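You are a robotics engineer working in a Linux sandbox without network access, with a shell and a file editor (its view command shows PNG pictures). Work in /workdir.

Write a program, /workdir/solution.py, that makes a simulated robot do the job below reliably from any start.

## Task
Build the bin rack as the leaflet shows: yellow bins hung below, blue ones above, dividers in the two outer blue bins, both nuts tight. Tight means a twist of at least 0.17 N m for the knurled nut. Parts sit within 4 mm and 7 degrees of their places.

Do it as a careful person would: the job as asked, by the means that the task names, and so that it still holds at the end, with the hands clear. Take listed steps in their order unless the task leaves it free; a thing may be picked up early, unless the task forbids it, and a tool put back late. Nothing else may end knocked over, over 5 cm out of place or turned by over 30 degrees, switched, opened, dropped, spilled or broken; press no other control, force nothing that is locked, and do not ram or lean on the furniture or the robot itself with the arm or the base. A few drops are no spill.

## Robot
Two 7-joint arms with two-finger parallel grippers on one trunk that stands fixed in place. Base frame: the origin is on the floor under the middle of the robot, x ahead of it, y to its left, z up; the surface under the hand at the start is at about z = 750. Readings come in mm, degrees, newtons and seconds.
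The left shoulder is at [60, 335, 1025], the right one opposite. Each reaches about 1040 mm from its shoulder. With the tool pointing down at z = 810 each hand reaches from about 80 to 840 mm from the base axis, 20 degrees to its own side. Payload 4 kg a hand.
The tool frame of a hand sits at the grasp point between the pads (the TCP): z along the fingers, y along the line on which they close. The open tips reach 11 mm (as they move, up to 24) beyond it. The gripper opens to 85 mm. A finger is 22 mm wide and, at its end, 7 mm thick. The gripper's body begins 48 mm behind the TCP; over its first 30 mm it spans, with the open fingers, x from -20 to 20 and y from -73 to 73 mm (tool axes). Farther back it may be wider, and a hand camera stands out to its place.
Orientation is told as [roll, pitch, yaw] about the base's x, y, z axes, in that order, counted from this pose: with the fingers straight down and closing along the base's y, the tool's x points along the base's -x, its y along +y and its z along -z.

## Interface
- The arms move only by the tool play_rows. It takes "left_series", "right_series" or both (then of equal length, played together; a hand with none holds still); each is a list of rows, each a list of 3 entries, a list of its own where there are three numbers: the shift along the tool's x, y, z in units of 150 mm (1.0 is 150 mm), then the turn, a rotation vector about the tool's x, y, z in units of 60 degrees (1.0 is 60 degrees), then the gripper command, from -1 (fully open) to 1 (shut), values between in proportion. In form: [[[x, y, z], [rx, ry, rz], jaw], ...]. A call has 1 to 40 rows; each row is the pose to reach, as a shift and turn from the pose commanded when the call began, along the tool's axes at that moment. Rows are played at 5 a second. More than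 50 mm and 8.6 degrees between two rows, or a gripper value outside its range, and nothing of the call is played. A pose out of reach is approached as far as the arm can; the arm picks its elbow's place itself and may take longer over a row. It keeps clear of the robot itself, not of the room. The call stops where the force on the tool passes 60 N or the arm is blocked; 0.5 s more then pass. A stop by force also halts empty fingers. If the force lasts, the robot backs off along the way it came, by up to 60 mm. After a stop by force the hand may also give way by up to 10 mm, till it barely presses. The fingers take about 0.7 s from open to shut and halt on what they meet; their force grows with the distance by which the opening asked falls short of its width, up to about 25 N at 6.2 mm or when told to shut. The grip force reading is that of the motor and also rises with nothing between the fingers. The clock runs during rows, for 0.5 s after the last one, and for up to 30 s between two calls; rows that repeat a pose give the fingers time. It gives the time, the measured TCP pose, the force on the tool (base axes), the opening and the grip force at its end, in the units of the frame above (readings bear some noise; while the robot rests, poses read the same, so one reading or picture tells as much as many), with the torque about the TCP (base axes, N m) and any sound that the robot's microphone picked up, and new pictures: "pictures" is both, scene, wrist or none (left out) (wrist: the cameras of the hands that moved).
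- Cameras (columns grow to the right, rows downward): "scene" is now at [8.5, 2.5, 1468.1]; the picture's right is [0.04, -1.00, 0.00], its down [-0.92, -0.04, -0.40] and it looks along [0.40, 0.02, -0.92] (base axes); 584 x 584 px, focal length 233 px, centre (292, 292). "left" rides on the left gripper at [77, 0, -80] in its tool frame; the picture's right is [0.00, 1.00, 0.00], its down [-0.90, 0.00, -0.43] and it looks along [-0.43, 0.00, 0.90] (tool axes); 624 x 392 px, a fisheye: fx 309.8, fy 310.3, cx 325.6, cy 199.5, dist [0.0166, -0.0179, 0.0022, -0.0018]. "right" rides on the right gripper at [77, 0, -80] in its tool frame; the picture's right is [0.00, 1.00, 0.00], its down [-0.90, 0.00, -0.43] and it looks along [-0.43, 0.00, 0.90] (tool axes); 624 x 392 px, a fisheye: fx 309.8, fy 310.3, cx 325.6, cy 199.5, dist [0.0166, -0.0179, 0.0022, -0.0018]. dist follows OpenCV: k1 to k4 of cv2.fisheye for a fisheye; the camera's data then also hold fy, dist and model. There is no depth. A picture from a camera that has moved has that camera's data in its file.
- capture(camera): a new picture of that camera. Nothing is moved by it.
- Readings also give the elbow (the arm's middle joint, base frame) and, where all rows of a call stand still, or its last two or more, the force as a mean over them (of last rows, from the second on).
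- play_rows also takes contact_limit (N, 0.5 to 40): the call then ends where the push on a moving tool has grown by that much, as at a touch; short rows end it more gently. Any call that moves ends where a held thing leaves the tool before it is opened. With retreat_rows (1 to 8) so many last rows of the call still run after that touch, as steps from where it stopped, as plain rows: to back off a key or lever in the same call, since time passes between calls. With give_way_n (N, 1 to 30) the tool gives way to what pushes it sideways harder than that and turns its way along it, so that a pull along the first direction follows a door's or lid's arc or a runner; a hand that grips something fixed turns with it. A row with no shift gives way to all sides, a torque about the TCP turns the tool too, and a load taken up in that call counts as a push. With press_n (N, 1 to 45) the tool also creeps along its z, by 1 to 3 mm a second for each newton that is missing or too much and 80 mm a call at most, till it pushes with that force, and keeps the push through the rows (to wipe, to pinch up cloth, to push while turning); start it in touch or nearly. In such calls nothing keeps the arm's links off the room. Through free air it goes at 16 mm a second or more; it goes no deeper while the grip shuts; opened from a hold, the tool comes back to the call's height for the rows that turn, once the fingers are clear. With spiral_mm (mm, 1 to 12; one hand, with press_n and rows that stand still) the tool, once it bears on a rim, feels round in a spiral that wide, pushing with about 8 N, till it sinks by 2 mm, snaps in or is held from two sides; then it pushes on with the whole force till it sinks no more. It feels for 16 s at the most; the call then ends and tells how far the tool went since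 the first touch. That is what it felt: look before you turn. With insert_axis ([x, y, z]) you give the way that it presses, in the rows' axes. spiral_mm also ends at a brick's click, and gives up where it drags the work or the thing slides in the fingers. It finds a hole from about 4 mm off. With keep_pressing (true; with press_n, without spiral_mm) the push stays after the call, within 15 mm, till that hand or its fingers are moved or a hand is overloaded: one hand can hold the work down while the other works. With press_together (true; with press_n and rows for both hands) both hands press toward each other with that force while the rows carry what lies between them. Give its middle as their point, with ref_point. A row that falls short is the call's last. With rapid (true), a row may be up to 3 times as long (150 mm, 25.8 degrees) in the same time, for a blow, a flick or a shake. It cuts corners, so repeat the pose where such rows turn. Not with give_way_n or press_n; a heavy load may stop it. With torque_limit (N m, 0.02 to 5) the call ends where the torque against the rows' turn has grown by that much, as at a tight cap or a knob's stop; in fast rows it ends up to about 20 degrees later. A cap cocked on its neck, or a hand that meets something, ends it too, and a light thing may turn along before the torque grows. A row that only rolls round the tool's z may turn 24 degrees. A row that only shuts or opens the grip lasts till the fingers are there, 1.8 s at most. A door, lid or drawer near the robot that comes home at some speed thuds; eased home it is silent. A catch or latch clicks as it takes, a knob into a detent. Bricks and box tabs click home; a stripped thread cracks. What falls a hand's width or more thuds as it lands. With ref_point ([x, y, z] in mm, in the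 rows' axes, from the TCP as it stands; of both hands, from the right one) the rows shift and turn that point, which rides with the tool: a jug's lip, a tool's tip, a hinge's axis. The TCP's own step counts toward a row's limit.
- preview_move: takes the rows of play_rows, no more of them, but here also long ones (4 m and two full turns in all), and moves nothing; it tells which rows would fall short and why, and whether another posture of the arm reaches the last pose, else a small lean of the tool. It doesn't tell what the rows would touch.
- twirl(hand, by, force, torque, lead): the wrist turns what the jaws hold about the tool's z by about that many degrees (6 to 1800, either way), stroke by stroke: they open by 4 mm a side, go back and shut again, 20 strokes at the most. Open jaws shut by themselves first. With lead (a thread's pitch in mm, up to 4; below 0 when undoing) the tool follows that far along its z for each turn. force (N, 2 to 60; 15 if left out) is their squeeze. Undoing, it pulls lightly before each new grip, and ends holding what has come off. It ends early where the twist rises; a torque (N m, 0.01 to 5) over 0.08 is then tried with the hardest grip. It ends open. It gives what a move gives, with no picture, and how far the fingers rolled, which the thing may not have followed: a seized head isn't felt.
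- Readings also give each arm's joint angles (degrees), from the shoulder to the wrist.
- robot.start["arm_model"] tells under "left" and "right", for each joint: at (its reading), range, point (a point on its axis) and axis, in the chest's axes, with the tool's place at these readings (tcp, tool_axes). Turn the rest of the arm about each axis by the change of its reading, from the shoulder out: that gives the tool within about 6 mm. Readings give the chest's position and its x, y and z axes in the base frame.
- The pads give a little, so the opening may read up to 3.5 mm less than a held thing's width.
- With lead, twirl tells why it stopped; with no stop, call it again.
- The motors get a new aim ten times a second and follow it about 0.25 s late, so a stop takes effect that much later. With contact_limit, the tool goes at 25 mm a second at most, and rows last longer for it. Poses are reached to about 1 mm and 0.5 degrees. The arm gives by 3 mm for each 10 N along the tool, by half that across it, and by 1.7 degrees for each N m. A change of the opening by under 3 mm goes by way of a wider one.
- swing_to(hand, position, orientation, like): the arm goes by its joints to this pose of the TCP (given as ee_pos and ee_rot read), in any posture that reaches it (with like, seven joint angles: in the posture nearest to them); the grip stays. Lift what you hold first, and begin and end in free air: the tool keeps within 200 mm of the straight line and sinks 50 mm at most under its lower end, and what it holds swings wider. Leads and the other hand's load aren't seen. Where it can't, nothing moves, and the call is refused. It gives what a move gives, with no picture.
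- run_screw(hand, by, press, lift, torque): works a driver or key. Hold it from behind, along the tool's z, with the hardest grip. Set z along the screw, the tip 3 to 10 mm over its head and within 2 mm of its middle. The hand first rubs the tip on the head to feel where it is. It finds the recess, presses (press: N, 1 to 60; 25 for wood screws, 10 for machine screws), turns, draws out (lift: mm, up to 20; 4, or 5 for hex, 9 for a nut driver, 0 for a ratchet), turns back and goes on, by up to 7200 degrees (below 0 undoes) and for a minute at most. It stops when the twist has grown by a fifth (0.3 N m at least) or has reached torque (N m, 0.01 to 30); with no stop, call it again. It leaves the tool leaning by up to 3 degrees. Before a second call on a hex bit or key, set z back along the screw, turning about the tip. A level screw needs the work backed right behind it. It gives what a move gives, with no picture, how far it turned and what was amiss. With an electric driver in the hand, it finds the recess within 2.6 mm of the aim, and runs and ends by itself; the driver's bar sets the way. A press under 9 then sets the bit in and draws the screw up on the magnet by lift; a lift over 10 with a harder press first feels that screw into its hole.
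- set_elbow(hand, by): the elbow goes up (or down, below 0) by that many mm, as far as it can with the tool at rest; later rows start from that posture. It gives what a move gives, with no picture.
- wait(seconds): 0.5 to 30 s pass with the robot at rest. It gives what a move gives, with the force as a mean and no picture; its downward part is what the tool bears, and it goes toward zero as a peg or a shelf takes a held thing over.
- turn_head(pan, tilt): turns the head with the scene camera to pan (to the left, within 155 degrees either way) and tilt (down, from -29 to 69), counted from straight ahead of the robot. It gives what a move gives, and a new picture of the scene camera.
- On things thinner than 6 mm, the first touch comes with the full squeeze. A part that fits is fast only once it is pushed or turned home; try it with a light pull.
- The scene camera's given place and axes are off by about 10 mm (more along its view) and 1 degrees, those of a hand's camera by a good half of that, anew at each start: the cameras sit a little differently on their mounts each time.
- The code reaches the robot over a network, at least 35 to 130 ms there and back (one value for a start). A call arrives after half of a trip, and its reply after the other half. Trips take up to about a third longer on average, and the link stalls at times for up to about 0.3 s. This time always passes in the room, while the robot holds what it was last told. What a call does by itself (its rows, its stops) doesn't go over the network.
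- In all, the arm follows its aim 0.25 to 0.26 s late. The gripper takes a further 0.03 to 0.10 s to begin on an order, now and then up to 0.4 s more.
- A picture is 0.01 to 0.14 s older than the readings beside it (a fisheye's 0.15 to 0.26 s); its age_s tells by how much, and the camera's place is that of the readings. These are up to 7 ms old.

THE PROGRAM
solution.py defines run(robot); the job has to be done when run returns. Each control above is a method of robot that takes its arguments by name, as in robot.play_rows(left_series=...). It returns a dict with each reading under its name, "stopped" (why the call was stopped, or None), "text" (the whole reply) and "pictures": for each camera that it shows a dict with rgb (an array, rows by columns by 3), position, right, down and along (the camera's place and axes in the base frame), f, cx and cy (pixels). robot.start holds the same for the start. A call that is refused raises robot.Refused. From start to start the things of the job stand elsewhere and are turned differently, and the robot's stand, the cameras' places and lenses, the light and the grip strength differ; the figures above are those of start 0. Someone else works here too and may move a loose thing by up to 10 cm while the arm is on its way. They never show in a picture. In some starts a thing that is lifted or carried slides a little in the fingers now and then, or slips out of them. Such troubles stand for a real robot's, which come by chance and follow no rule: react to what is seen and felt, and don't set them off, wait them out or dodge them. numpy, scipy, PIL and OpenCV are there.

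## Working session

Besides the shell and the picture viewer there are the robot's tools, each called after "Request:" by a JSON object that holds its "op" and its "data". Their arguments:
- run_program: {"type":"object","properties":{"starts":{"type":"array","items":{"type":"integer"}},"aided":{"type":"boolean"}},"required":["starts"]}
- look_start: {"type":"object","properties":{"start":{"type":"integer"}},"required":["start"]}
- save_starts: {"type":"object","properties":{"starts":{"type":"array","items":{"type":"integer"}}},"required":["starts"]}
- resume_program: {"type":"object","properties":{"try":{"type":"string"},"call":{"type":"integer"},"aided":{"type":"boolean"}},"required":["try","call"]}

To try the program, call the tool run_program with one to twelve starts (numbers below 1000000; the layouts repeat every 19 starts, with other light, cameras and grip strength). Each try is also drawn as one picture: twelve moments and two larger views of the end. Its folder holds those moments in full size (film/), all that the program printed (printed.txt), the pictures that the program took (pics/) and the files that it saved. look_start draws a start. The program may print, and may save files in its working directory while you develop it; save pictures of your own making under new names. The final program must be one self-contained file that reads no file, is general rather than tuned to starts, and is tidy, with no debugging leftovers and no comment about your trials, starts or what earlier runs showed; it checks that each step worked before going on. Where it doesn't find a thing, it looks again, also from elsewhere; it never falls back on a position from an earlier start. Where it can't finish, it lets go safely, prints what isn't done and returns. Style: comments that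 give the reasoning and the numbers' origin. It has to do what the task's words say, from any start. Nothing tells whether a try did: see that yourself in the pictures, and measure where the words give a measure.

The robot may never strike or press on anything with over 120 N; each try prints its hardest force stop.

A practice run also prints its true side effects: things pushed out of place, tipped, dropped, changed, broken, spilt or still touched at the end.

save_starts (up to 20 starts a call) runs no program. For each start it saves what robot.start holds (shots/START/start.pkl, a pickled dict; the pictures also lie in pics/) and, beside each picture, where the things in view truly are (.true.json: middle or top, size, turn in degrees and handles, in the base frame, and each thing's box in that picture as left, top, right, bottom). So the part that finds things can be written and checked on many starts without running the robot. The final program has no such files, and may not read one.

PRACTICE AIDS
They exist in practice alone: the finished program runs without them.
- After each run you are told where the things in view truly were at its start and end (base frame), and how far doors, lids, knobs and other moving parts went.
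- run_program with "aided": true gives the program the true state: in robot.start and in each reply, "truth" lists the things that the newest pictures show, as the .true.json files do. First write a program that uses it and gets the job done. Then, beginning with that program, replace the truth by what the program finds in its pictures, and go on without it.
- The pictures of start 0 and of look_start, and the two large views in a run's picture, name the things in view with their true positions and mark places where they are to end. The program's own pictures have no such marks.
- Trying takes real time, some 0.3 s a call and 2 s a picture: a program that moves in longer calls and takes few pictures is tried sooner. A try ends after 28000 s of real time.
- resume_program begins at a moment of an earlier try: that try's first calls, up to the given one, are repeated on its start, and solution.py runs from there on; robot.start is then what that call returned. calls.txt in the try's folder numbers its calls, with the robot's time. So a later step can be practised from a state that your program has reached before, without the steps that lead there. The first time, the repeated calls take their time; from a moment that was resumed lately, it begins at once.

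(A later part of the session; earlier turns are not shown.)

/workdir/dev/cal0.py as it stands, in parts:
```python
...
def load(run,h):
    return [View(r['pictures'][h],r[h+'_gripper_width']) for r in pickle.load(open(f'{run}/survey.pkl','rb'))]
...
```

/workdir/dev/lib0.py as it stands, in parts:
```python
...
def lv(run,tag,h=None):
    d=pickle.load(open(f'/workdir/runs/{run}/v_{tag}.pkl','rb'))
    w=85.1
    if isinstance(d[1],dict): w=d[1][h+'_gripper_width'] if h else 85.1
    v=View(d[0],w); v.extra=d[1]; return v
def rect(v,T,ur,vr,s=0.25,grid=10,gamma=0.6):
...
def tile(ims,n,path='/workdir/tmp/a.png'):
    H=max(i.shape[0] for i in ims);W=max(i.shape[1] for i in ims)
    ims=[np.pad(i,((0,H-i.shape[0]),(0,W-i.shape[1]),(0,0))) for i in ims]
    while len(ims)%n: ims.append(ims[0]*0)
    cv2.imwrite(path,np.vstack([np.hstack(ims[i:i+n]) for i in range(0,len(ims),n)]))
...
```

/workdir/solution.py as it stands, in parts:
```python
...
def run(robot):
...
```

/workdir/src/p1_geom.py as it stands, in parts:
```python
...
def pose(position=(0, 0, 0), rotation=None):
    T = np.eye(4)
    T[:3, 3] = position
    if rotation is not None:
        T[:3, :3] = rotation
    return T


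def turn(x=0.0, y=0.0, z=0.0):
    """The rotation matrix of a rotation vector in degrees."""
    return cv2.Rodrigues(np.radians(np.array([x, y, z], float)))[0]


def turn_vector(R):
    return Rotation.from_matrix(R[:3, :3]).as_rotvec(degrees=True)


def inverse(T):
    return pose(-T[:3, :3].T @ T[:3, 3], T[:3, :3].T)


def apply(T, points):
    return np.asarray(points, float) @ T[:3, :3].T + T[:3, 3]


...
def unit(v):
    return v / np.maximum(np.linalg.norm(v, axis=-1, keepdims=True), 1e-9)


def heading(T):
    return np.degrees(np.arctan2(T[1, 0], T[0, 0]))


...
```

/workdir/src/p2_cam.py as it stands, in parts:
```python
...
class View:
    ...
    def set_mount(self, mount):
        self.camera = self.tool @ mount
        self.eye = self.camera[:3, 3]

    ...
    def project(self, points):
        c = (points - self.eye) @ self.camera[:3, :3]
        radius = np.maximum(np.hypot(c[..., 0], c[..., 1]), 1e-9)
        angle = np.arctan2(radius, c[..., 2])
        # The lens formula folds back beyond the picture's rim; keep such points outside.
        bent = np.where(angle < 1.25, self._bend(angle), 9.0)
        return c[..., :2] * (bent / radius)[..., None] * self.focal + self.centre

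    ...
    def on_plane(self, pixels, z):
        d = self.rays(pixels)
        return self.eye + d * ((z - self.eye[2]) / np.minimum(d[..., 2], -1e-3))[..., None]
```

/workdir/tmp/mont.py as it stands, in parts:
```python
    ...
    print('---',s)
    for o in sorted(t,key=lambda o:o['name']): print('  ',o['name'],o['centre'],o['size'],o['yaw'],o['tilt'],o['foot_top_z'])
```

View /workdir/tmp/b.png

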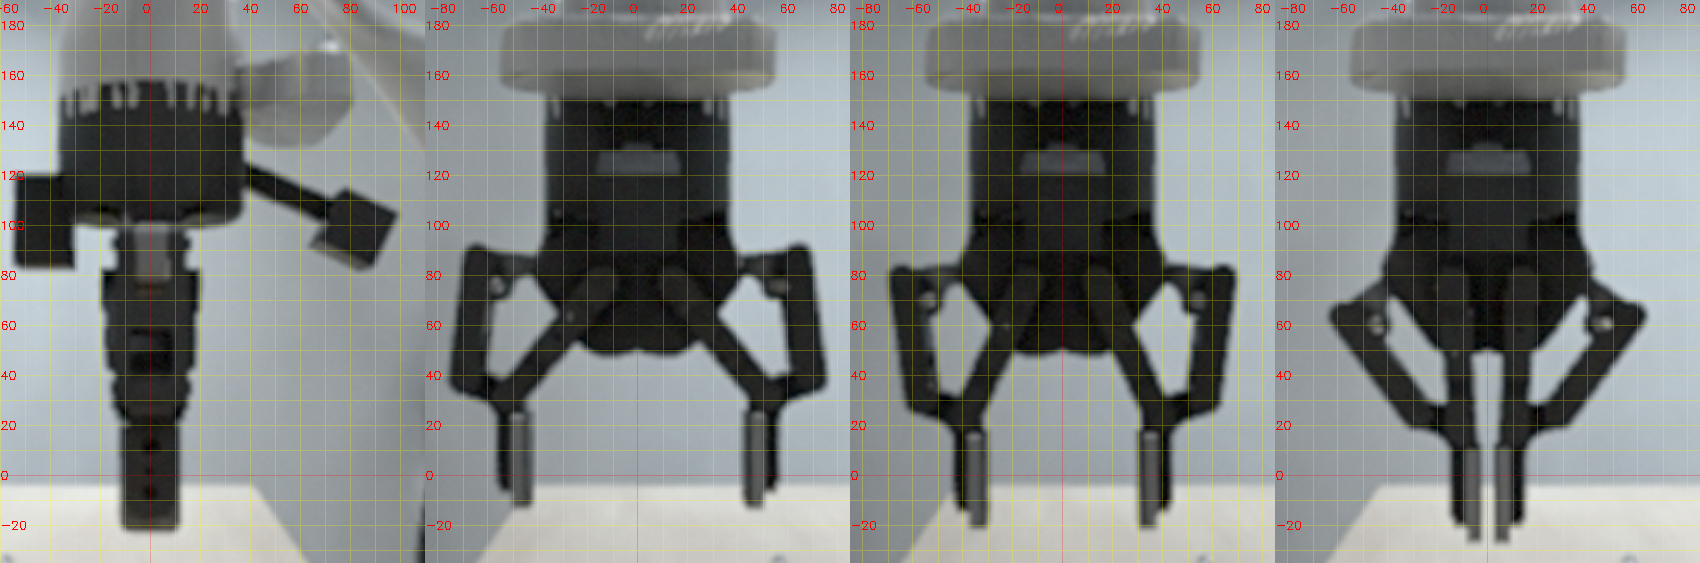

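View /workdir/tmp/a.png

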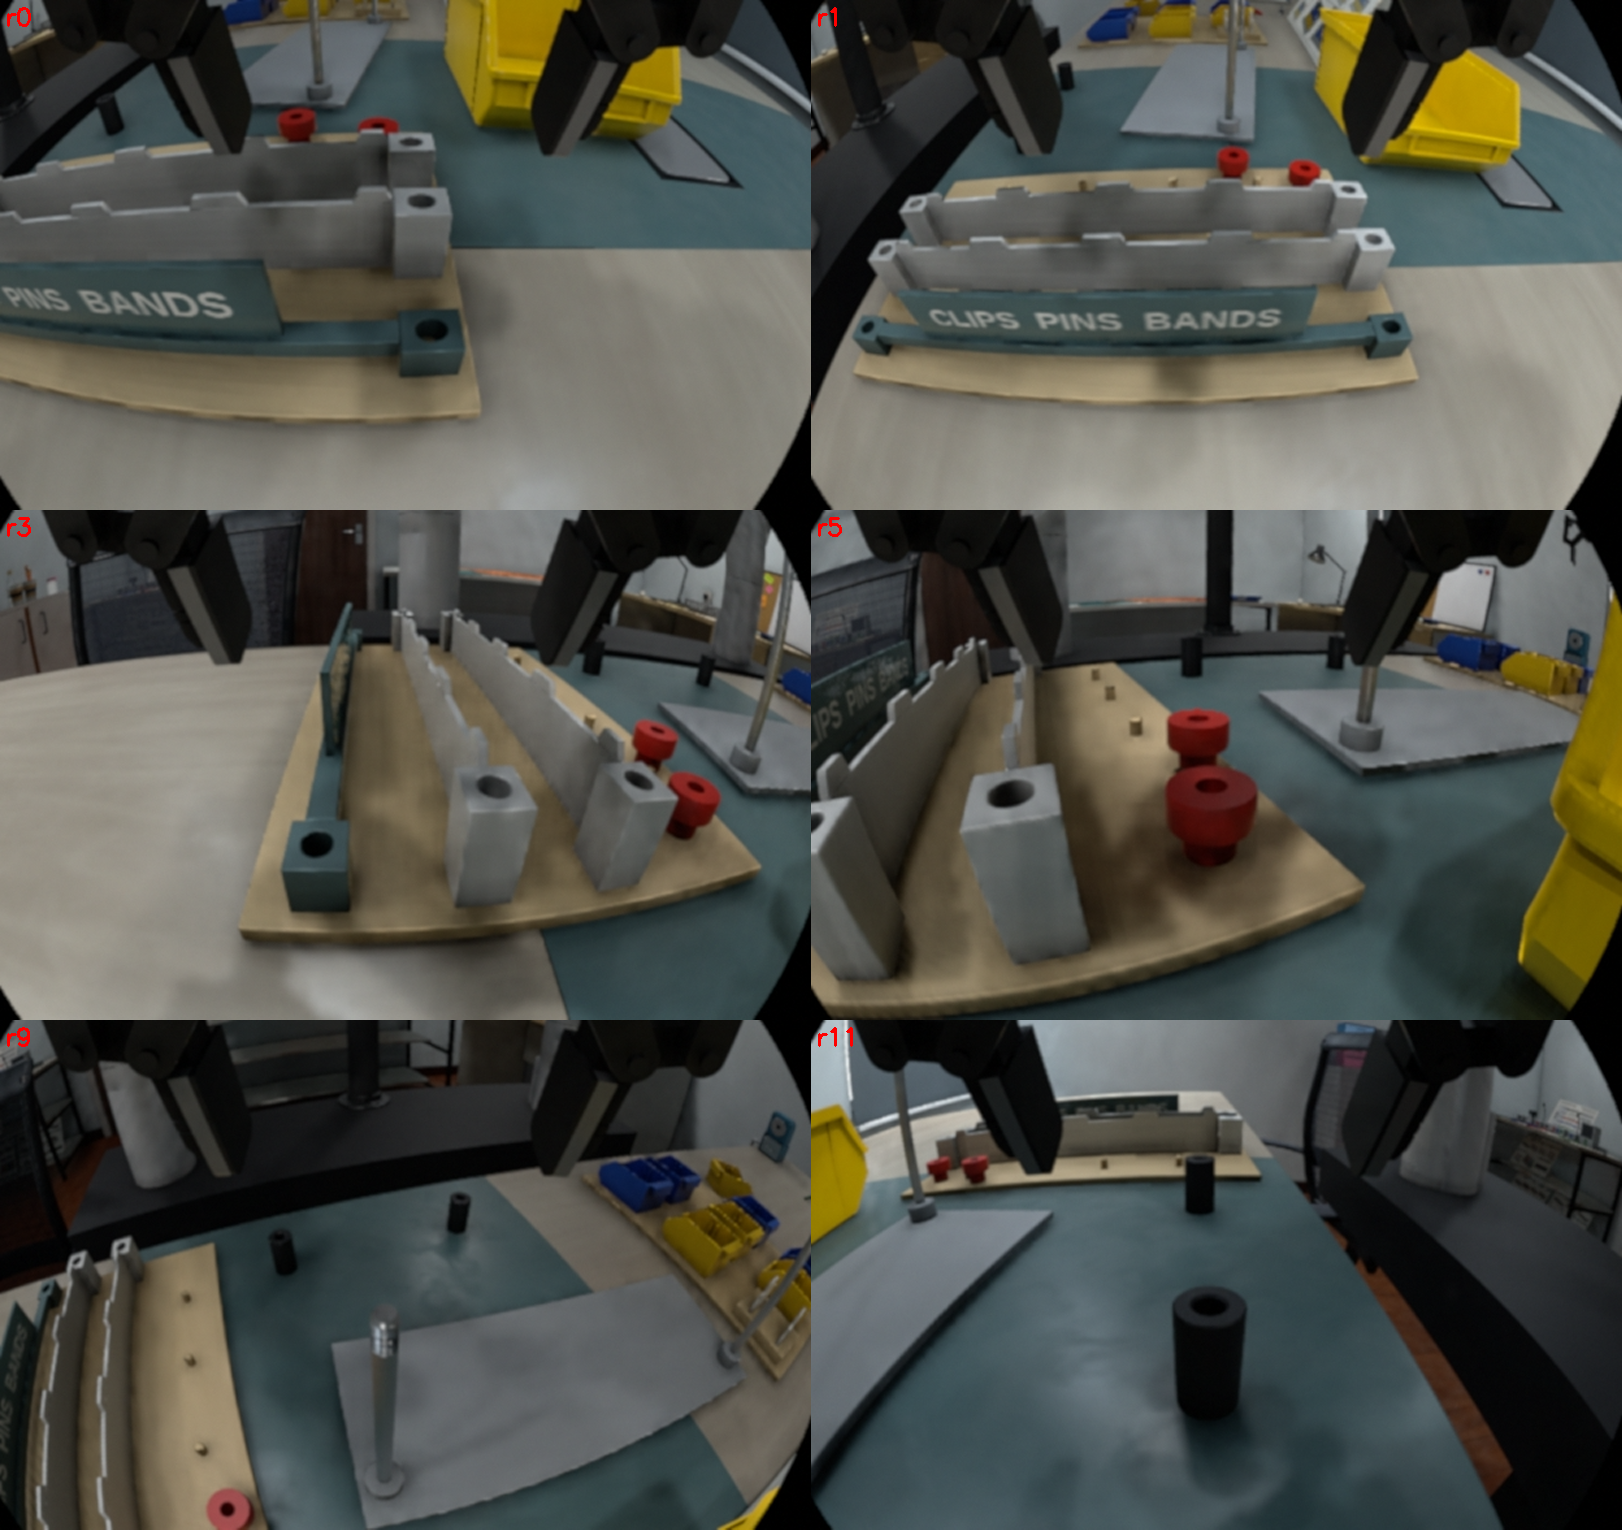

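```bash
cd /workdir; cat > tmp/t.py <<'E'
import sys; sys.path.insert(0,'dev')
from lib0 import *
ML=MOUNT@pose([-1.2,4.8,3.5],turn(.1,-.4,.26)); MR=MOUNT@pose([2.8,-3.6,3.8],turn(-.25,-.47,-.05))
def L(run,tag): v=lv(run,tag); v.set_mount(ML); return v
def R(run,tag): v=lv(run,tag); v.set_mount(MR); return v
def side(c,yaw): return pose(c,turn(z=yaw)@turn(x=90))
ims=[rect(L('005_start0','l7'),side([570,393,758],90+90+180),(-50,50),(-8,52),s=0.18,grid=5),
 rect(L('003_start0','bin2'),pose([376,461,750],turn(z=141))@pose([27,0,0],turn(z=90)@turn(x=90)),(-50,50),(-8,52),s=0.18,grid=5),
 rect(L('003_start0','bin5'),pose([376,461,790],turn(z=141+90)),(-50,50),(-30,30),s=0.18,grid=5),
 rect(L('005_start0','l6'),side([611,366,758],90),(-50,50),(-8,52),s=0.18,grid=5),
 rect(L('005_start0','l4'),side([599.5,214,758],90),(-50,50),(-8,52),s=0.18,grid=5),
 rect(L('005_start0','l7'),side([570,342,758],0),(-50,50),(-8,52),s=0.18,grid=5),
 rect(R('005_start0','r11'),pose([449,-329,758],turn(z=2))@pose([-110,1.5,0],turn(x=90)),(-55,45),(-8,52),s=0.18,grid=5),
 rect(R('008_start0','r0'),pose([452,-425,758],turn(z=2))@pose([120,-1.5,0],turn(x=90)),(-55,45),(-8,52),s=0.18,grid=5),
 rect(R('005_start0','r0'),pose([451,-377,796],turn(z=2))@pose([-150,0,0]),(-30,70),(-30,30),s=0.18,grid=5),
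]
tile(ims,3)
E
python3 tmp/t.py
```

```text
(no output)
```

View /workdir/tmp/a.png

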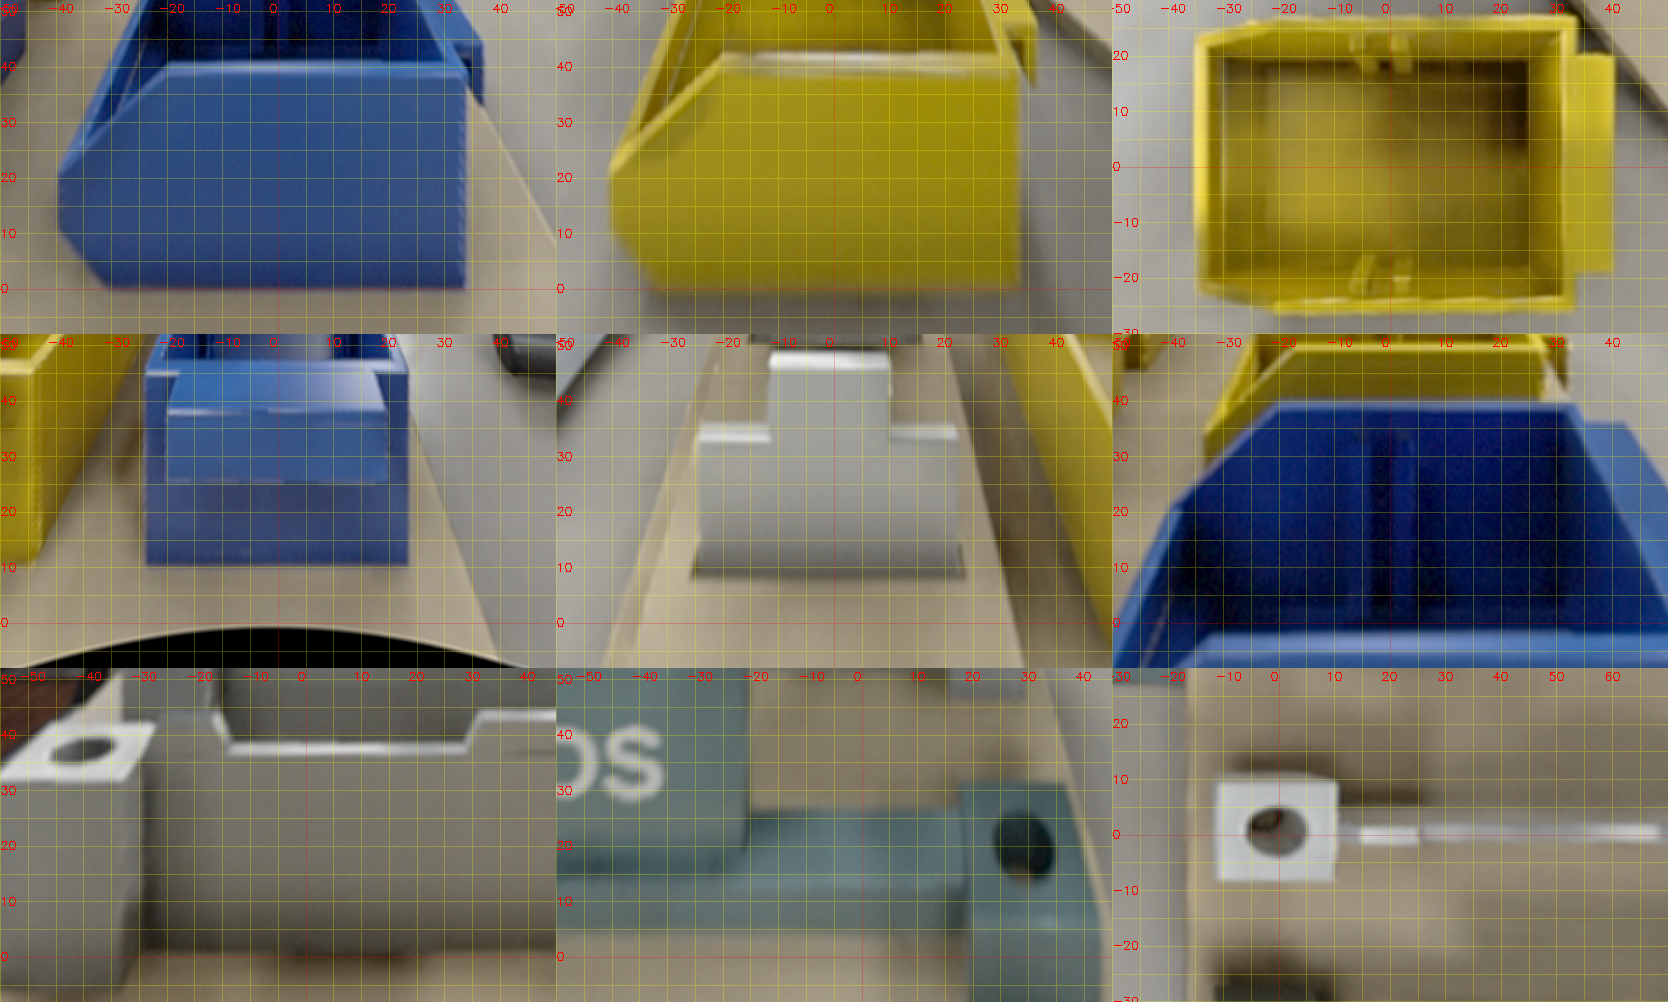

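```bash
cd /workdir; cat > src/p3_shape.py <<'E'
# ----------------------------------------------------------------------------
# Shapes: unions of convex prisms
# ----------------------------------------------------------------------------
class Prism:
    """A convex outline drawn out from lo to hi along one axis (0, 1, 2 = x, y, z).

    The outline lies in the other two axes, taken in their order.  The side
    edges of a round prism show only where they form its outline.
    """

    def __init__(self, outline, lo, hi, axis=2, round_=False):
        outline = np.array(outline, float)
        lo, hi = min(lo, hi), max(lo, hi)
        low, high = (np.insert(outline, axis, level, axis=1) for level in (lo, hi))
        self.corners = np.vstack([low, high])
        along = np.eye(3)[axis]
        sides = unit(np.cross(np.roll(low, -1, 0) - low, along))
        sides *= np.sign(((low - low.mean(0)) * sides).sum(1))[:, None]
        self.planes = np.vstack([np.c_[sides, -(sides * low).sum(1)],
                                 np.r_[-along, lo], np.r_[along, -hi]])
        self.edges = []  # (start, end, normals of the two faces, smooth)
        for i, normal in enumerate(sides):
            j = (i + 1) % len(sides)
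            self.edges += [(low[i], low[j], (normal, -along), False),
                           (high[i], high[j], (normal, along), False),
                           (low[j], high[j], (normal, sides[j]), round_)]


def box(x, y, z):
    return Prism([(x[0], y[0]), (x[1], y[0]), (x[1], y[1]), (x[0], y[1])], *z)


def oval(x, y, rx, ry, count=24):
    a = np.arange(count) * 2 * np.pi / count
    grow = 2 / (1 + np.cos(np.pi / count))  # the polygon straddles the true curve
    return np.c_[x + grow * rx * np.cos(a), y + grow * ry * np.sin(a)]


def cylinder(x, y, radius, z, count=24):
    return Prism(oval(x, y, radius, radius, count), *z, round_=True)


def rim(outline, z, facing):
    """The edges round the mouth of a hole in a level face."""
    points = np.c_[outline, np.full(len(outline), z)]
    normal = UP * facing
    return [(p, q, (normal, normal), False) for p, q in zip(points, np.roll(points, -1, 0))]


class Shape:
    """Solids with sample points along the edges that their union really has."""

    def __init__(self, solids, rims=(), spacing=2.5):
        self.solids = solids
        self.planes = np.vstack([s.planes for s in solids])
        self.starts = np.cumsum([0] + [len(s.planes) for s in solids[:-1]])
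        self.corners = np.vstack([s.corners for s in solids])
        self.low, self.high = self.corners.min(0), self.corners.max(0)
        self.middle = (self.low + self.high) / 2
        self.radius = np.linalg.norm(self.corners - self.middle, axis=1).max()
        rows = []
        for p, q, normals, smooth in [e for s in solids for e in s.edges] + list(rims):
            length = np.linalg.norm(q - p)
            count = max(1, round(length / spacing))
            rows += [(p + (q - p) * (i + 0.5) / count, unit(q - p), normals, smooth, length / count)
                     for i in range(count)]
        points, tangents, normals, smooth, lengths = (np.array(c) for c in zip(*rows))
        # An edge of one solid is no edge of the union where another solid carries on
        # one of its faces or covers it.
        a, b = normals[:, 0], normals[:, 1]
        is_rim = (a * b).sum(1) > 0.999
        on_a, on_b = np.cross(tangents, a), np.cross(tangents, b)
        on_a *= np.sign((on_a * b).sum(1))[:, None]
        on_b *= np.sign((on_b * a).sum(1))[:, None]
        buried = ((self.distance(points + 0.6 * on_a - 0.02 * a) < 0)
                  | (self.distance(points + 0.6 * on_b - 0.02 * b) < 0)
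                  | (self.distance(points + 0.1 * (a + b)) < 0))
        self.keep = is_rim | ~buried
        self.points, self.tangents, self.normals, self.smooth, self.lengths = (
            c[self.keep] for c in (points, tangents, normals, smooth, lengths))

    def distance(self, points):
        """Signed distance to the nearest solid; beyond a corner it errs on the short side."""
        heights = points @ self.planes[:, :3].T + self.planes[:, 3]
        return np.maximum.reduceat(heights, self.starts, axis=1).min(1)

    def crosses(self, starts, ends, grow=0.0):
        """Which of the straight paths pass through the shape, grown by so many mm."""
        height = starts @ self.planes[:, :3].T + self.planes[:, 3] - grow
        rate = (ends - starts) @ self.planes[:, :3].T
        t = -height / np.where(np.abs(rate) < 1e-9, 1e-9, rate)
        enter = np.maximum.reduceat(np.where(rate <= -1e-9, t, 0.0), self.starts, axis=1)
        leave = np.minimum.reduceat(np.where(rate > -1e-9, t, 1.0), self.starts, axis=1)
        return (np.maximum(enter, 0) < np.minimum(leave, 1)).any(1)

    def visible(self, eye):
        """Indices of the edge samples seen from eye, and which of them form the outline."""
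        facing = np.einsum("nij,nj->ni", self.normals, eye - self.points) > 0
        contour = facing[:, 0] != facing[:, 1]
        index = np.flatnonzero(contour | (facing.all(1) & ~self.smooth))
        points = self.points[index]
        index = index[~self.crosses(points, eye + 0 * points, -0.1)]
        points = self.points[index] + 0.3 * unit(self.normals[index].sum(1))
        return index, contour[index] & ~self.crosses(points, 2 * points - eye, -0.1)


E
cat > dev/geo.py <<'E'
from lib0 import *
exec(open('/workdir/src/p3_shape.py').read())
G=dict(bw=27,bb=33.5,bf=-41,bh=40,bt=2.4,bfl=21,bfc=11,bcy=-33,bsy=-20,hw=20,hy=41,ht=2.4,hl=26,hlt=2.4,sy=-1,sg=2,rw=2.5,rp=3.5,rh=35,
 rl=150,rbx=11,rby=9,rbh=36,rt=1.5,rn=36,rtop=42,np_=68,nb=21.5,nt=24,te=135,te2=137,hx=5.5,hy_=4.5,
 sbh=14,sbw=5,sbz=8,sbz0=0,spl=100,spt=1.5,sph=52,
 fx=165,fy0=-110,fy1=20,ft=4,cr=9,ch=12,pr=4,ph=160,pl=150,
 slr=9.75,slh=36,slhole=4.7,nr=13,nh=20,nh0=10,nr0=7,nhole=4,
 dw=23.5,dt=1.5,dh=34,dtw=11,dth=48,padx=11,padt=7,padl=37.5,tip=11,pady=0,l0=4.9)
def bin_(g):
    g=type('G',(),g)
    prof=[(g.bcy,0),(g.bb,0),(g.bb,g.bh),(g.bsy,g.bh),(g.bf,g.bfl),(g.bf,g.bfc)]
    S=[Prism(prof,s*g.bw,s*(g.bw-g.bt),0) for s in(-1,1)]; w=(-g.bw+g.bt,g.bw-g.bt)
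    S+=[box(w,(g.bb-g.bt,g.bb),(0,g.bh)),box(w,(g.bcy,g.bb-g.bt),(0,g.bt)),box(w,(g.bf,g.bf+g.bt),(g.bfc,g.bfl)),
        Prism([(g.bcy,0),(g.bcy,g.bt),(g.bf+g.bt,g.bfc),(g.bf,g.bfc)],*w,0),
        box((-g.hw,g.hw),(g.bb,g.hy),(g.bh-g.ht,g.bh)),box((-g.hw,g.hw),(g.hy-g.hlt,g.hy),(g.hl,g.bh-g.ht))]
    for s in(-1,1):
        for t in(-1,1): S.append(box((s*(g.bw-g.bt),s*(g.bw-g.bt-g.rp)),(g.sy+t*g.sg,g.sy+t*(g.sg+g.rw)),(g.bt,g.rh)))
    return S,[]
def blocks(g,h):
    S=[box((s*g.rl-g.rbx,s*g.rl+g.rbx),(-g.rby,g.rby),(0,h)) for s in(-1,1)]
    R=[e for s in(-1,1) for e in rim(oval(s*g.rl,0,g.hx,g.hy_,16),h,1)]
    return S,R
def rail(g):
    g=type('G',(),g); S,R=blocks(g,g.rbh); L=g.rl-g.rbx
    S.append(box((-L,L),(-g.rt,g.rt),(0,g.rn)))
    a=g.np_/2-g.nb; b=g.np_/2-g.nt
    for c in(-g.np_,0,g.np_): S.append(Prism([(c-a,g.rn),(c+a,g.rn),(c+b,g.rtop),(c-b,g.rtop)],-g.rt,g.rt,1))
    for s in(-1,1): S.append(Prism([(s*(2*g.np_-a),g.rn),(s*g.te2,g.rn),(s*g.te,g.rtop),(s*(2*g.np_-b),g.rtop)],-g.rt,g.rt,1))
    return S,R
def sign(g):
    g=type('G',(),g); S,R=blocks(g,g.sbh); L=g.rl-g.rbx
    return S+[box((-L,L),(-g.sbw,g.sbw),(g.sbz0,g.sbz)),box((-g.spl,g.spl),(-g.spt,g.spt),(g.sbz,g.sph))],R
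def foot(g):
    g=type('G',(),g); S=[box((-g.fx,g.fx),(g.fy0,g.fy1),(0,g.ft))]
    for s in(-1,1): S+=[cylinder(s*g.pl,0,g.cr,(g.ft,g.ch)),cylinder(s*g.pl,0,g.pr,(g.ch,g.ph))]
    return S,[]
def sleeve(g):
    g=type('G',(),g); return [cylinder(0,0,g.slr,(0,g.slh))],rim(oval(0,0,g.slhole,g.slhole,16),g.slh,1)
def nut(g):
    g=type('G',(),g); return [cylinder(0,0,g.nr,(g.nh0,g.nh)),cylinder(0,0,g.nr0,(0,g.nh0))],rim(oval(0,0,g.nhole,g.nhole,16),g.nh,1)
def divider(g):
    g=type('G',(),g); return [box((-g.dw,g.dw),(-g.dt,g.dt),(0,g.dh)),box((-g.dtw,g.dtw),(-g.dt,g.dt),(g.dh,g.dth))],[]
def tipz(g,w): return g['tip']+np.sqrt(57.15**2-(w/2-g['l0'])**2)-np.sqrt(57.15**2-(42.55-g['l0'])**2)
def pads(g,w):
    t=tipz(g,w); g=type('G',(),g); y=w/2+g.pady
    return [box((-g.padx,g.padx),(s*y,s*(y+g.padt)),(t-g.padl,t)) for s in(-1,1)],[]
def fingers(w,pad=True):
    t=tipz(G,w); y=w/2; S=pads(G,w)[0] if pad else []
    for s in(-1,1):
        S+=[box((-9,9),(s*(y+7),s*(y+14)),(t-42,t-6)),Prism([(s*(y+1),t-41),(s*(y+34),t-44),(s*75,-92),(s*5,-92)],-19,19,0)]
    return Shape(S,spacing=50)
MK=dict(bin=bin_,rail=rail,sign=sign,foot=foot,sleeve=sleeve,nut=nut,divider=divider)
def prep(v):
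    v.img=cv2.GaussianBlur(v.rgb.astype('f4'),(0,0),0.6)
def measure(v,P,Tn,reach,K=3):
    uv=v.project(P); t=unit(v.project(P+0.5*Tn)-uv); n=np.c_[-t[:,1],t[:,0]]
    off=np.arange(-reach-1,reach+1.01,0.5); prof=0
    for a in(-1.2,0,1.2):
        q=(uv[:,None]+a*t[:,None]+off[None,:,None]*n[:,None]).astype('f4'); prof=prof+cv2.remap(v.img,q,None,cv2.INTER_CUBIC)/3
    d=np.linalg.norm(prof[:,2:]-prof[:,:-2],axis=2)/(np.linalg.norm(prof,axis=2).mean(1,keepdims=True)*0.5+40); off=off[1:-1]
    pk=np.where((d[:,1:-1]>d[:,2:])&(d[:,1:-1]>=d[:,:-2]),d[:,1:-1],0)
    j=np.argsort(-pk,axis=1)[:,:K]; s=np.take_along_axis(pk,j,1); j=j+1
    a,b,c=(np.take_along_axis(d,j+k,1) for k in(-1,0,1))
    o=off[j]+np.clip(0.25*(a-c)/np.minimum(a-2*b+c,-1e-6),-.5,.5)
    return uv,n,o,s
def inview(v,uv): return (uv[:,0]>6)&(uv[:,0]<617)&(uv[:,1]>6)&(uv[:,1]<385)&(np.linalg.norm(uv-v.centre,axis=1)<315)
def seen(v,sh,T,others):
    idx,sil=sh.visible(apply(inverse(T),v.eye)); P=apply(T,sh.points[idx]); ok=inview(v,v.project(P))
    for s2,T2,gr in others:
        if not ok.any(): break
        Ti=inverse(T2); ok[ok]=~s2.crosses(apply(Ti,P[ok]),apply(Ti,v.eye)+0*P[ok],gr)
    return idx[ok],sil[ok]
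E
cat > dev/fitgeo.py <<'E'
from geo import *
# joint fit of dimensions, mounts and part poses on the close views of one start
truth=json.load(open('shots/0/pics/000_scene.true.json'))['things']
NM={'small bin':'bin','bin rail':'rail','header sign':'sign','rack foot':'foot','spacer sleeve':'sleeve','bin divider':'divider'}
objs=[]
for o in truth:
    k=NM[o['name']]; T=pose([*o['centre'][:2],o['foot_top_z'][0]],turn(z=o['yaw']))
    if k=='foot': T=T@pose([0,45,0])
    objs.append([k,T])
objs+=[['nut',pose([586,-258,758])],['nut',pose([530,-250,758])]]
views=[]
for run,tags,h in(('003_start0',[f'bin{i}' for i in range(6)],0),('005_start0',[f'l{i}' for i in(0,1,2,4,5,6,7,8)],0),('005_start0',[f'r{i}' for i in(0,1,2,3,4,11,12,13,14,15,16,17)],1),('008_start0',[f'r{i}' for i in(0,1,2,3,4,5,9,10,11,12)],1)):
    for t in tags: v=lv(run,t); v.h=h; v.tag=run[:3]+t; v.pad=True; views.append(v)
for h,n in enumerate(('left','right')):
    for j in(-1,-0.6,-0.2,0.2,0.6): v=lv('008_start0',f'f{n}{j}',n); v.h=h; v.tag=f'f{n}{j}'; views.append(v)
for v in views: prep(v); v.tool0=v.tool.copy()
mounts=[MOUNT@pose([-1.2,4.8,3.5],turn(.1,-.4,.26)),MOUNT@pose([2.8,-3.6,3.8],turn(-.25,-.47,-.05))]
def sync():
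    for v in views: v.set_mount(mounts[v.h])
sync()
for k,(n,u) in zip((-2,-1),(('005r13',(400,1815-1530)),('005r13',(532,1778-1530)))):
    v=[v for v in views if v.tag==n][0]; p=v.on_plane([623-u[0]/1.3,391-u[1]/1.3],778); objs[k][1]=pose([p[0],p[1],758])
FREE=[k for k in G if k not in('ht','hlt','sbz0','padl')]
def pts(mk,g,ref):
    S,R=mk(g); E=[e for s in S for e in s.edges]+list(R)
    if ref is None: return E
    out=[]
    for (p,q,_,_),(p0,q0,_,_) in zip(E,ref):
        c=max(1,round(np.linalg.norm(q0-p0)/2.5)); out.append(p+(q-p)*((np.arange(c)+.5)/c)[:,None])
    return np.vstack(out)
def build(mk):
    sh=Shape(*mk(G)); ref=pts(mk,G,None); p0=pts(mk,G,ref); D={}
    for i,k in enumerate(FREE):
        d=(pts(mk,{**G,k:G[k]+0.01},ref)-p0)[sh.keep]/0.01
        if abs(d).max()>1e-6: D[i]=d
    return sh,D
G0=dict(G)
nG=len(FREE); nO=len(objs); nV=len(views); N=nG+12+6*nO+6*nV
vx=np.zeros((nV,6))
for it,(reach,sig,geo) in enumerate([(8,4,0),(8,3,0),(6,2,0),(5,1.5,1),(4,1,1),(4,0.8,1),(3,0.7,1),(3,0.6,1),(3,0.6,1),(3,0.6,1)]):
    SH={k:build(m) for k,m in MK.items()}; H=np.zeros((N,N)); b=np.zeros(N); st={}
    for vi,v in enumerate(views):
        v.draw=[]; fing=fingers(v.opening); items=[(oi,k,T,*SH[k]) for oi,(k,T) in enumerate(objs) if np.linalg.norm(T[:3,3]-v.eye)<330+(100 if k in('rail','sign','foot') else 0) and v.tag[0]!='f' and not(k=='sleeve' and v.tag[:3]=='005')]
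        items.append((-1,'pad',v.tool,*build(lambda g:pads(g,v.opening))))
        for oi,k,T,sh,D in items:
            oth=[(SH[k2][0],T2,0.5) for j,(k2,T2) in enumerate(objs) if j!=oi and k2!='foot']+[(fing,v.tool,2)] if oi>=0 else [(fingers(v.opening,False),v.tool,-0.2)]
            idx,sil=seen(v,sh,T,oth)
            if k=='pad': m=sil&(sh.points[idx,2]>tipz(G,v.opening)-30)&(abs(sh.points[idx,1])<v.opening/2+6); idx,sil=idx[m],sil[m]
            if k=='divider': m=sh.points[idx,2]>12; idx,sil=idx[m],sil[m]
            if len(idx)<5: continue
            P=apply(T,sh.points[idx]); uv,n,o,s=measure(v,P,sh.tangents[idx]@T[:3,:3].T,reach+(4 if k=='pad' and it<3 else 0))
            w=np.minimum(s,0.15)/0.15*np.exp(-o*o/2/sig**2); W=w.sum(1)+0.1; r=(w*o).sum(1)/(w.sum(1)+1e-9); wt=w.sum(1)/W*np.where(sil,1,0.4)*np.minimum(1,sh.lengths[idx]/2.5)
            Jp=np.stack([((v.project(P+e*0.01)-uv)*n).sum(1)/0.01 for e in np.eye(3)],1)
            cols=[];J=[]
            for i,d in D.items(): cols.append(i); J.append((Jp*(d[idx]@T[:3,:3].T)).sum(1)*geo)
            def six(c,R,sgn,base):
                M=np.c_[Jp@R,np.radians(np.cross(P-c,Jp))@R]*sgn
                for q in range(6): cols.append(base+q); J.append(M[:,q])
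            six(v.eye,v.camera[:3,:3],-1,nG+6*v.h)
            if oi>=0: six(T[:3,3],np.eye(3),1,nG+12+6*oi); six(v.tool[:3,3],np.eye(3),-1,nG+12+6*nO+6*vi)
            J=np.array(J).T; H[np.ix_(cols,cols)]+=J.T@(J*wt[:,None]); b[cols]+=J.T@(wt*r)
            v.draw.append((uv,wt,r)); st.setdefault(k,[]).append((wt,r))
    pr=np.zeros(N); cur=np.zeros(N)
    pr[:nG]=1/2.**2; cur[:nG]=[G[k]-G0[k] for k in FREE]
    for k in('bf','hy','bw','bh','ph','rtop','sph','slh','dth','fx'): pr[FREE.index(k)]=1/0.3**2
    pr[nG:nG+12]=1e-3
    for oi,(k,T) in enumerate(objs):
        o=nG+12+6*oi; pr[o:o+6]=[.1,.1,100,1e3,1e3,1e3 if k in('nut','sleeve') else .1]; cur[o+2]=T[2,3]-(750 if T[2,3]<754 else 758)
        if k in('divider',): pr[o+3]=1
    pr[nG+12+6*nO:]=np.tile([1/.2**2]*3+[1/.06**2]*3,nV); cur[nG+12+6*nO:]=vx.ravel()
    H/=1.0**2; x=np.linalg.solve(H+np.diag(pr),b-pr*cur)*(1.3 if it>2 else 1.5)
    for i,k in enumerate(FREE): G[k]+=x[i]
    for h in(0,1): d=x[nG+6*h:][:6]; mounts[h]=mounts[h]@pose(d[:3],turn(*d[3:]))
    for oi,o in enumerate(objs): d=x[nG+12+6*oi:][:6]; o[1]=pose(o[1][:3,3]+d[:3],turn(*d[3:])@o[1][:3,:3])
    vx+=x[nG+12+6*nO:].reshape(-1,6)
    for v,d in zip(views,vx): v.tool=pose(v.tool0[:3,3]+d[:3],turn(*d[3:])@v.tool0[:3,:3])
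    sync()
    print(it,{k:(round(float(np.concatenate([a for a,_ in l]).mean()),2),round(float(np.sqrt(np.average(np.concatenate([r for _,r in l])**2,weights=np.concatenate([a for a,_ in l])))),2)) for k,l in st.items()})
print({k:round(float(x),2) for k,x in G.items()})
for m in mounts: d=inverse(MOUNT)@m; print(d[:3,3],turn_vector(d))
for k,T in objs: print(k,(T@pose([0,-45 if k=='foot' else 0,0]))[:3,3],round(heading(T),2),end='; ')
print('view corr sd',vx.std(0),abs(vx).max(0))
pickle.dump((G,mounts,objs),open('tmp/geo.pkl','wb'))
def ov(tag,crop=None,z=2):
    v=[v for v in views if v.tag==tag][0]; im=cv2.resize((255*(v.rgb[...,::-1]/255.)**0.7).astype('u1'),None,fx=z,fy=z,interpolation=cv2.INTER_CUBIC)
    for uv,wt,r in v.draw:
        for u,w in zip(uv,wt): cv2.circle(im,tuple(np.round(((u+.5)*z-.5)*16).astype(int)),14,(0,255,0) if w>0.15 else (0,0,255),-1,cv2.LINE_AA,4)
    return im[::-1,::-1][80:,150:1100]
tile([ov(t) for t in('003bin2','005l5','005r13','008r0')],2)
E
time python3 dev/fitgeo.py
```

```text
0 {'bin': (0.58, 1.52), 'pad': (0.88, 1.79), 'foot': (0.69, 1.75), 'divider': (0.68, 1.76), 'rail': (0.67, 1.39), 'sign': (0.64, 1.49), 'nut': (0.6, 1.54), 'sleeve': (0.71, 1.21)}
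1 {'bin': (0.57, 0.91), 'pad': (0.87, 1.41), 'foot': (0.68, 1.22), 'divider': (0.67, 1.17), 'rail': (0.66, 1.02), 'sign': (0.63, 1.24), 'nut': (0.6, 1.23), 'sleeve': (0.71, 0.84)}
2 {'bin': (0.56, 0.66), 'pad': (0.85, 1.13), 'foot': (0.65, 0.95), 'divider': (0.66, 0.87), 'rail': (0.65, 0.71), 'sign': (0.61, 0.99), 'nut': (0.59, 1.13), 'sleeve': (0.7, 0.46)}
3 {'bin': (0.55, 0.61), 'pad': (0.83, 0.84), 'foot': (0.63, 0.86), 'divider': (0.64, 0.77), 'rail': (0.64, 0.64), 'sign': (0.58, 0.95), 'nut': (0.57, 1.12), 'sleeve': (0.7, 0.45)}
4 {'bin': (0.53, 0.53), 'pad': (0.81, 0.48), 'foot': (0.57, 0.75), 'divider': (0.62, 0.63), 'rail': (0.61, 0.59), 'sign': (0.53, 0.83), 'nut': (0.59, 0.53), 'sleeve': (0.69, 0.44)}
5 {'bin': (0.53, 0.5), 'pad': (0.8, 0.44), 'foot': (0.55, 0.64), 'divider': (0.6, 0.57), 'rail': (0.6, 0.54), 'sign': (0.49, 0.77), 'nut': (0.59, 0.44), 'sleeve': (0.67, 0.46)}
6 {'bin': (0.52, 0.48), 'pad': (0.79, 0.43), 'foot': (0.53, 0.56), 'divider': (0.6, 0.51), 'rail': (0.59, 0.5), 'sign': (0.47, 0.73), 'nut': (0.58, 0.43), 'sleeve': (0.66, 0.45)}
7 {'bin': (0.51, 0.46), 'pad': (0.75, 0.4), 'foot': (0.51, 0.51), 'divider': (0.59, 0.46), 'rail': (0.57, 0.47), 'sign': (0.44, 0.66), 'nut': (0.57, 0.41), 'sleeve': (0.65, 0.44)}
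8 {'bin': (0.51, 0.45), 'pad': (0.75, 0.39), 'foot': (0.51, 0.5), 'divider': (0.59, 0.44), 'rail': (0.57, 0.45), 'sign': (0.45, 0.62), 'nut': (0.58, 0.4), 'sleeve': (0.65, 0.44)}
9 {'bin': (0.51, 0.45), 'pad': (0.77, 0.39), 'foot': (0.51, 0.5), 'divider': (0.59, 0.44), 'rail': (0.57, 0.45), 'sign': (0.45, 0.6), 'nut': (0.58, 0.4), 'sleeve': (0.65, 0.45)}
{'bw': 26.87, 'bb': 33.73, 'bf': -40.63, 'bh': 39.22, 'bt': 2.7, 'bfl': 21.02, 'bfc': 10.3, 'bcy': -31.84, 'bsy': -20.65, 'hw': 19.89, 'hy': 40.64, 'ht': 2.4, 'hl': 26.43, 'hlt': 2.4, 'sy': -1.84, 'sg': 2.04, 'rw': 3.64, 'rp': 3.01, 'rh': 35.16, 'rl': 149.91, 'rbx': 10.82, 'rby': 8.84, 'rbh': 35.51, 'rt': 1.61, 'rn': 35.53, 'rtop': 41.58, 'np_': 68.03, 'nb': 21.17, 'nt': 23.97, 'te': 135.9, 'te2': 138.68, 'hx': 5.39, 'hy_': 4.48, 'sbh': 17.08, 'sbw': 3.98, 'sbz': 8.11, 'sbz0': 0.0, 'spl': 99.54, 'spt': 1.79, 'sph': 50.87, 'fx': 164.88, 'fy0': -109.05, 'fy1': 20.91, 'ft': 4.48, 'cr': 8.78, 'ch': 11.12, 'pr': 3.84, 'ph': 159.51, 'pl': 149.84, 'slr': 9.77, 'slh': 35.61, 'slhole': 4.91, 'nr': 12.01, 'nh': 20.26, 'nh0': 9.66, 'nr0': 7.86, 'nhole': 3.94, 'dw': 23.14, 'dt': 1.38, 'dh': 33.92, 'dtw': 10.82, 'dth': 46.95, 'padx': 10.71, 'padt': 7.0, 'padl': 37.5, 'tip': 11.01, 'pady': 0.18, 'l0': 5.55}
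[-1.14  5.39  3.48] [ 0.13 -0.43  0.25]
[ 1.99 -4.98  4.79] [-0.33 -0.31 -0.06]
foot [509.01 -21.39 751.26] -97.54; rail [ 448.3  -329.41  757.79] 1.92; bin [376.58 461.   749.89] 141.23; bin [458.56 289.97 758.04] -90.21; bin [458.45 214.06 757.9 ] -89.81; bin [570.23 290.1  757.9 ] -89.98; sleeve [329.01 -27.56 750.01] 36.0; divider [553.18 214.13 757.95] -89.99; rail [ 449.95 -377.54  757.97] 1.92; bin [346.64 289.86 757.86] -90.03; bin [346.86 214.55 757.83] -90.34; bin [458.57 365.75 757.92] -90.01; bin [570.37 365.72 757.89] -90.1; sleeve [ 330.04 -192.73  749.95] -146.0; divider [598.36 214.14 757.93] -90.06; sign [ 451.39 -425.72  758.03] 1.92; nut [ 581.6  -277.02  757.92] 0.0; nut [ 528.01 -260.7   757.8 ] -0.0; view corr sd [0.21 0.24 0.27 0.09 0.05 0.07] [0.73 0.79 0.76 0.3  0.14 0.29]
real	0m33.656s
user	0m34.557s
sys	0m0.304s
```

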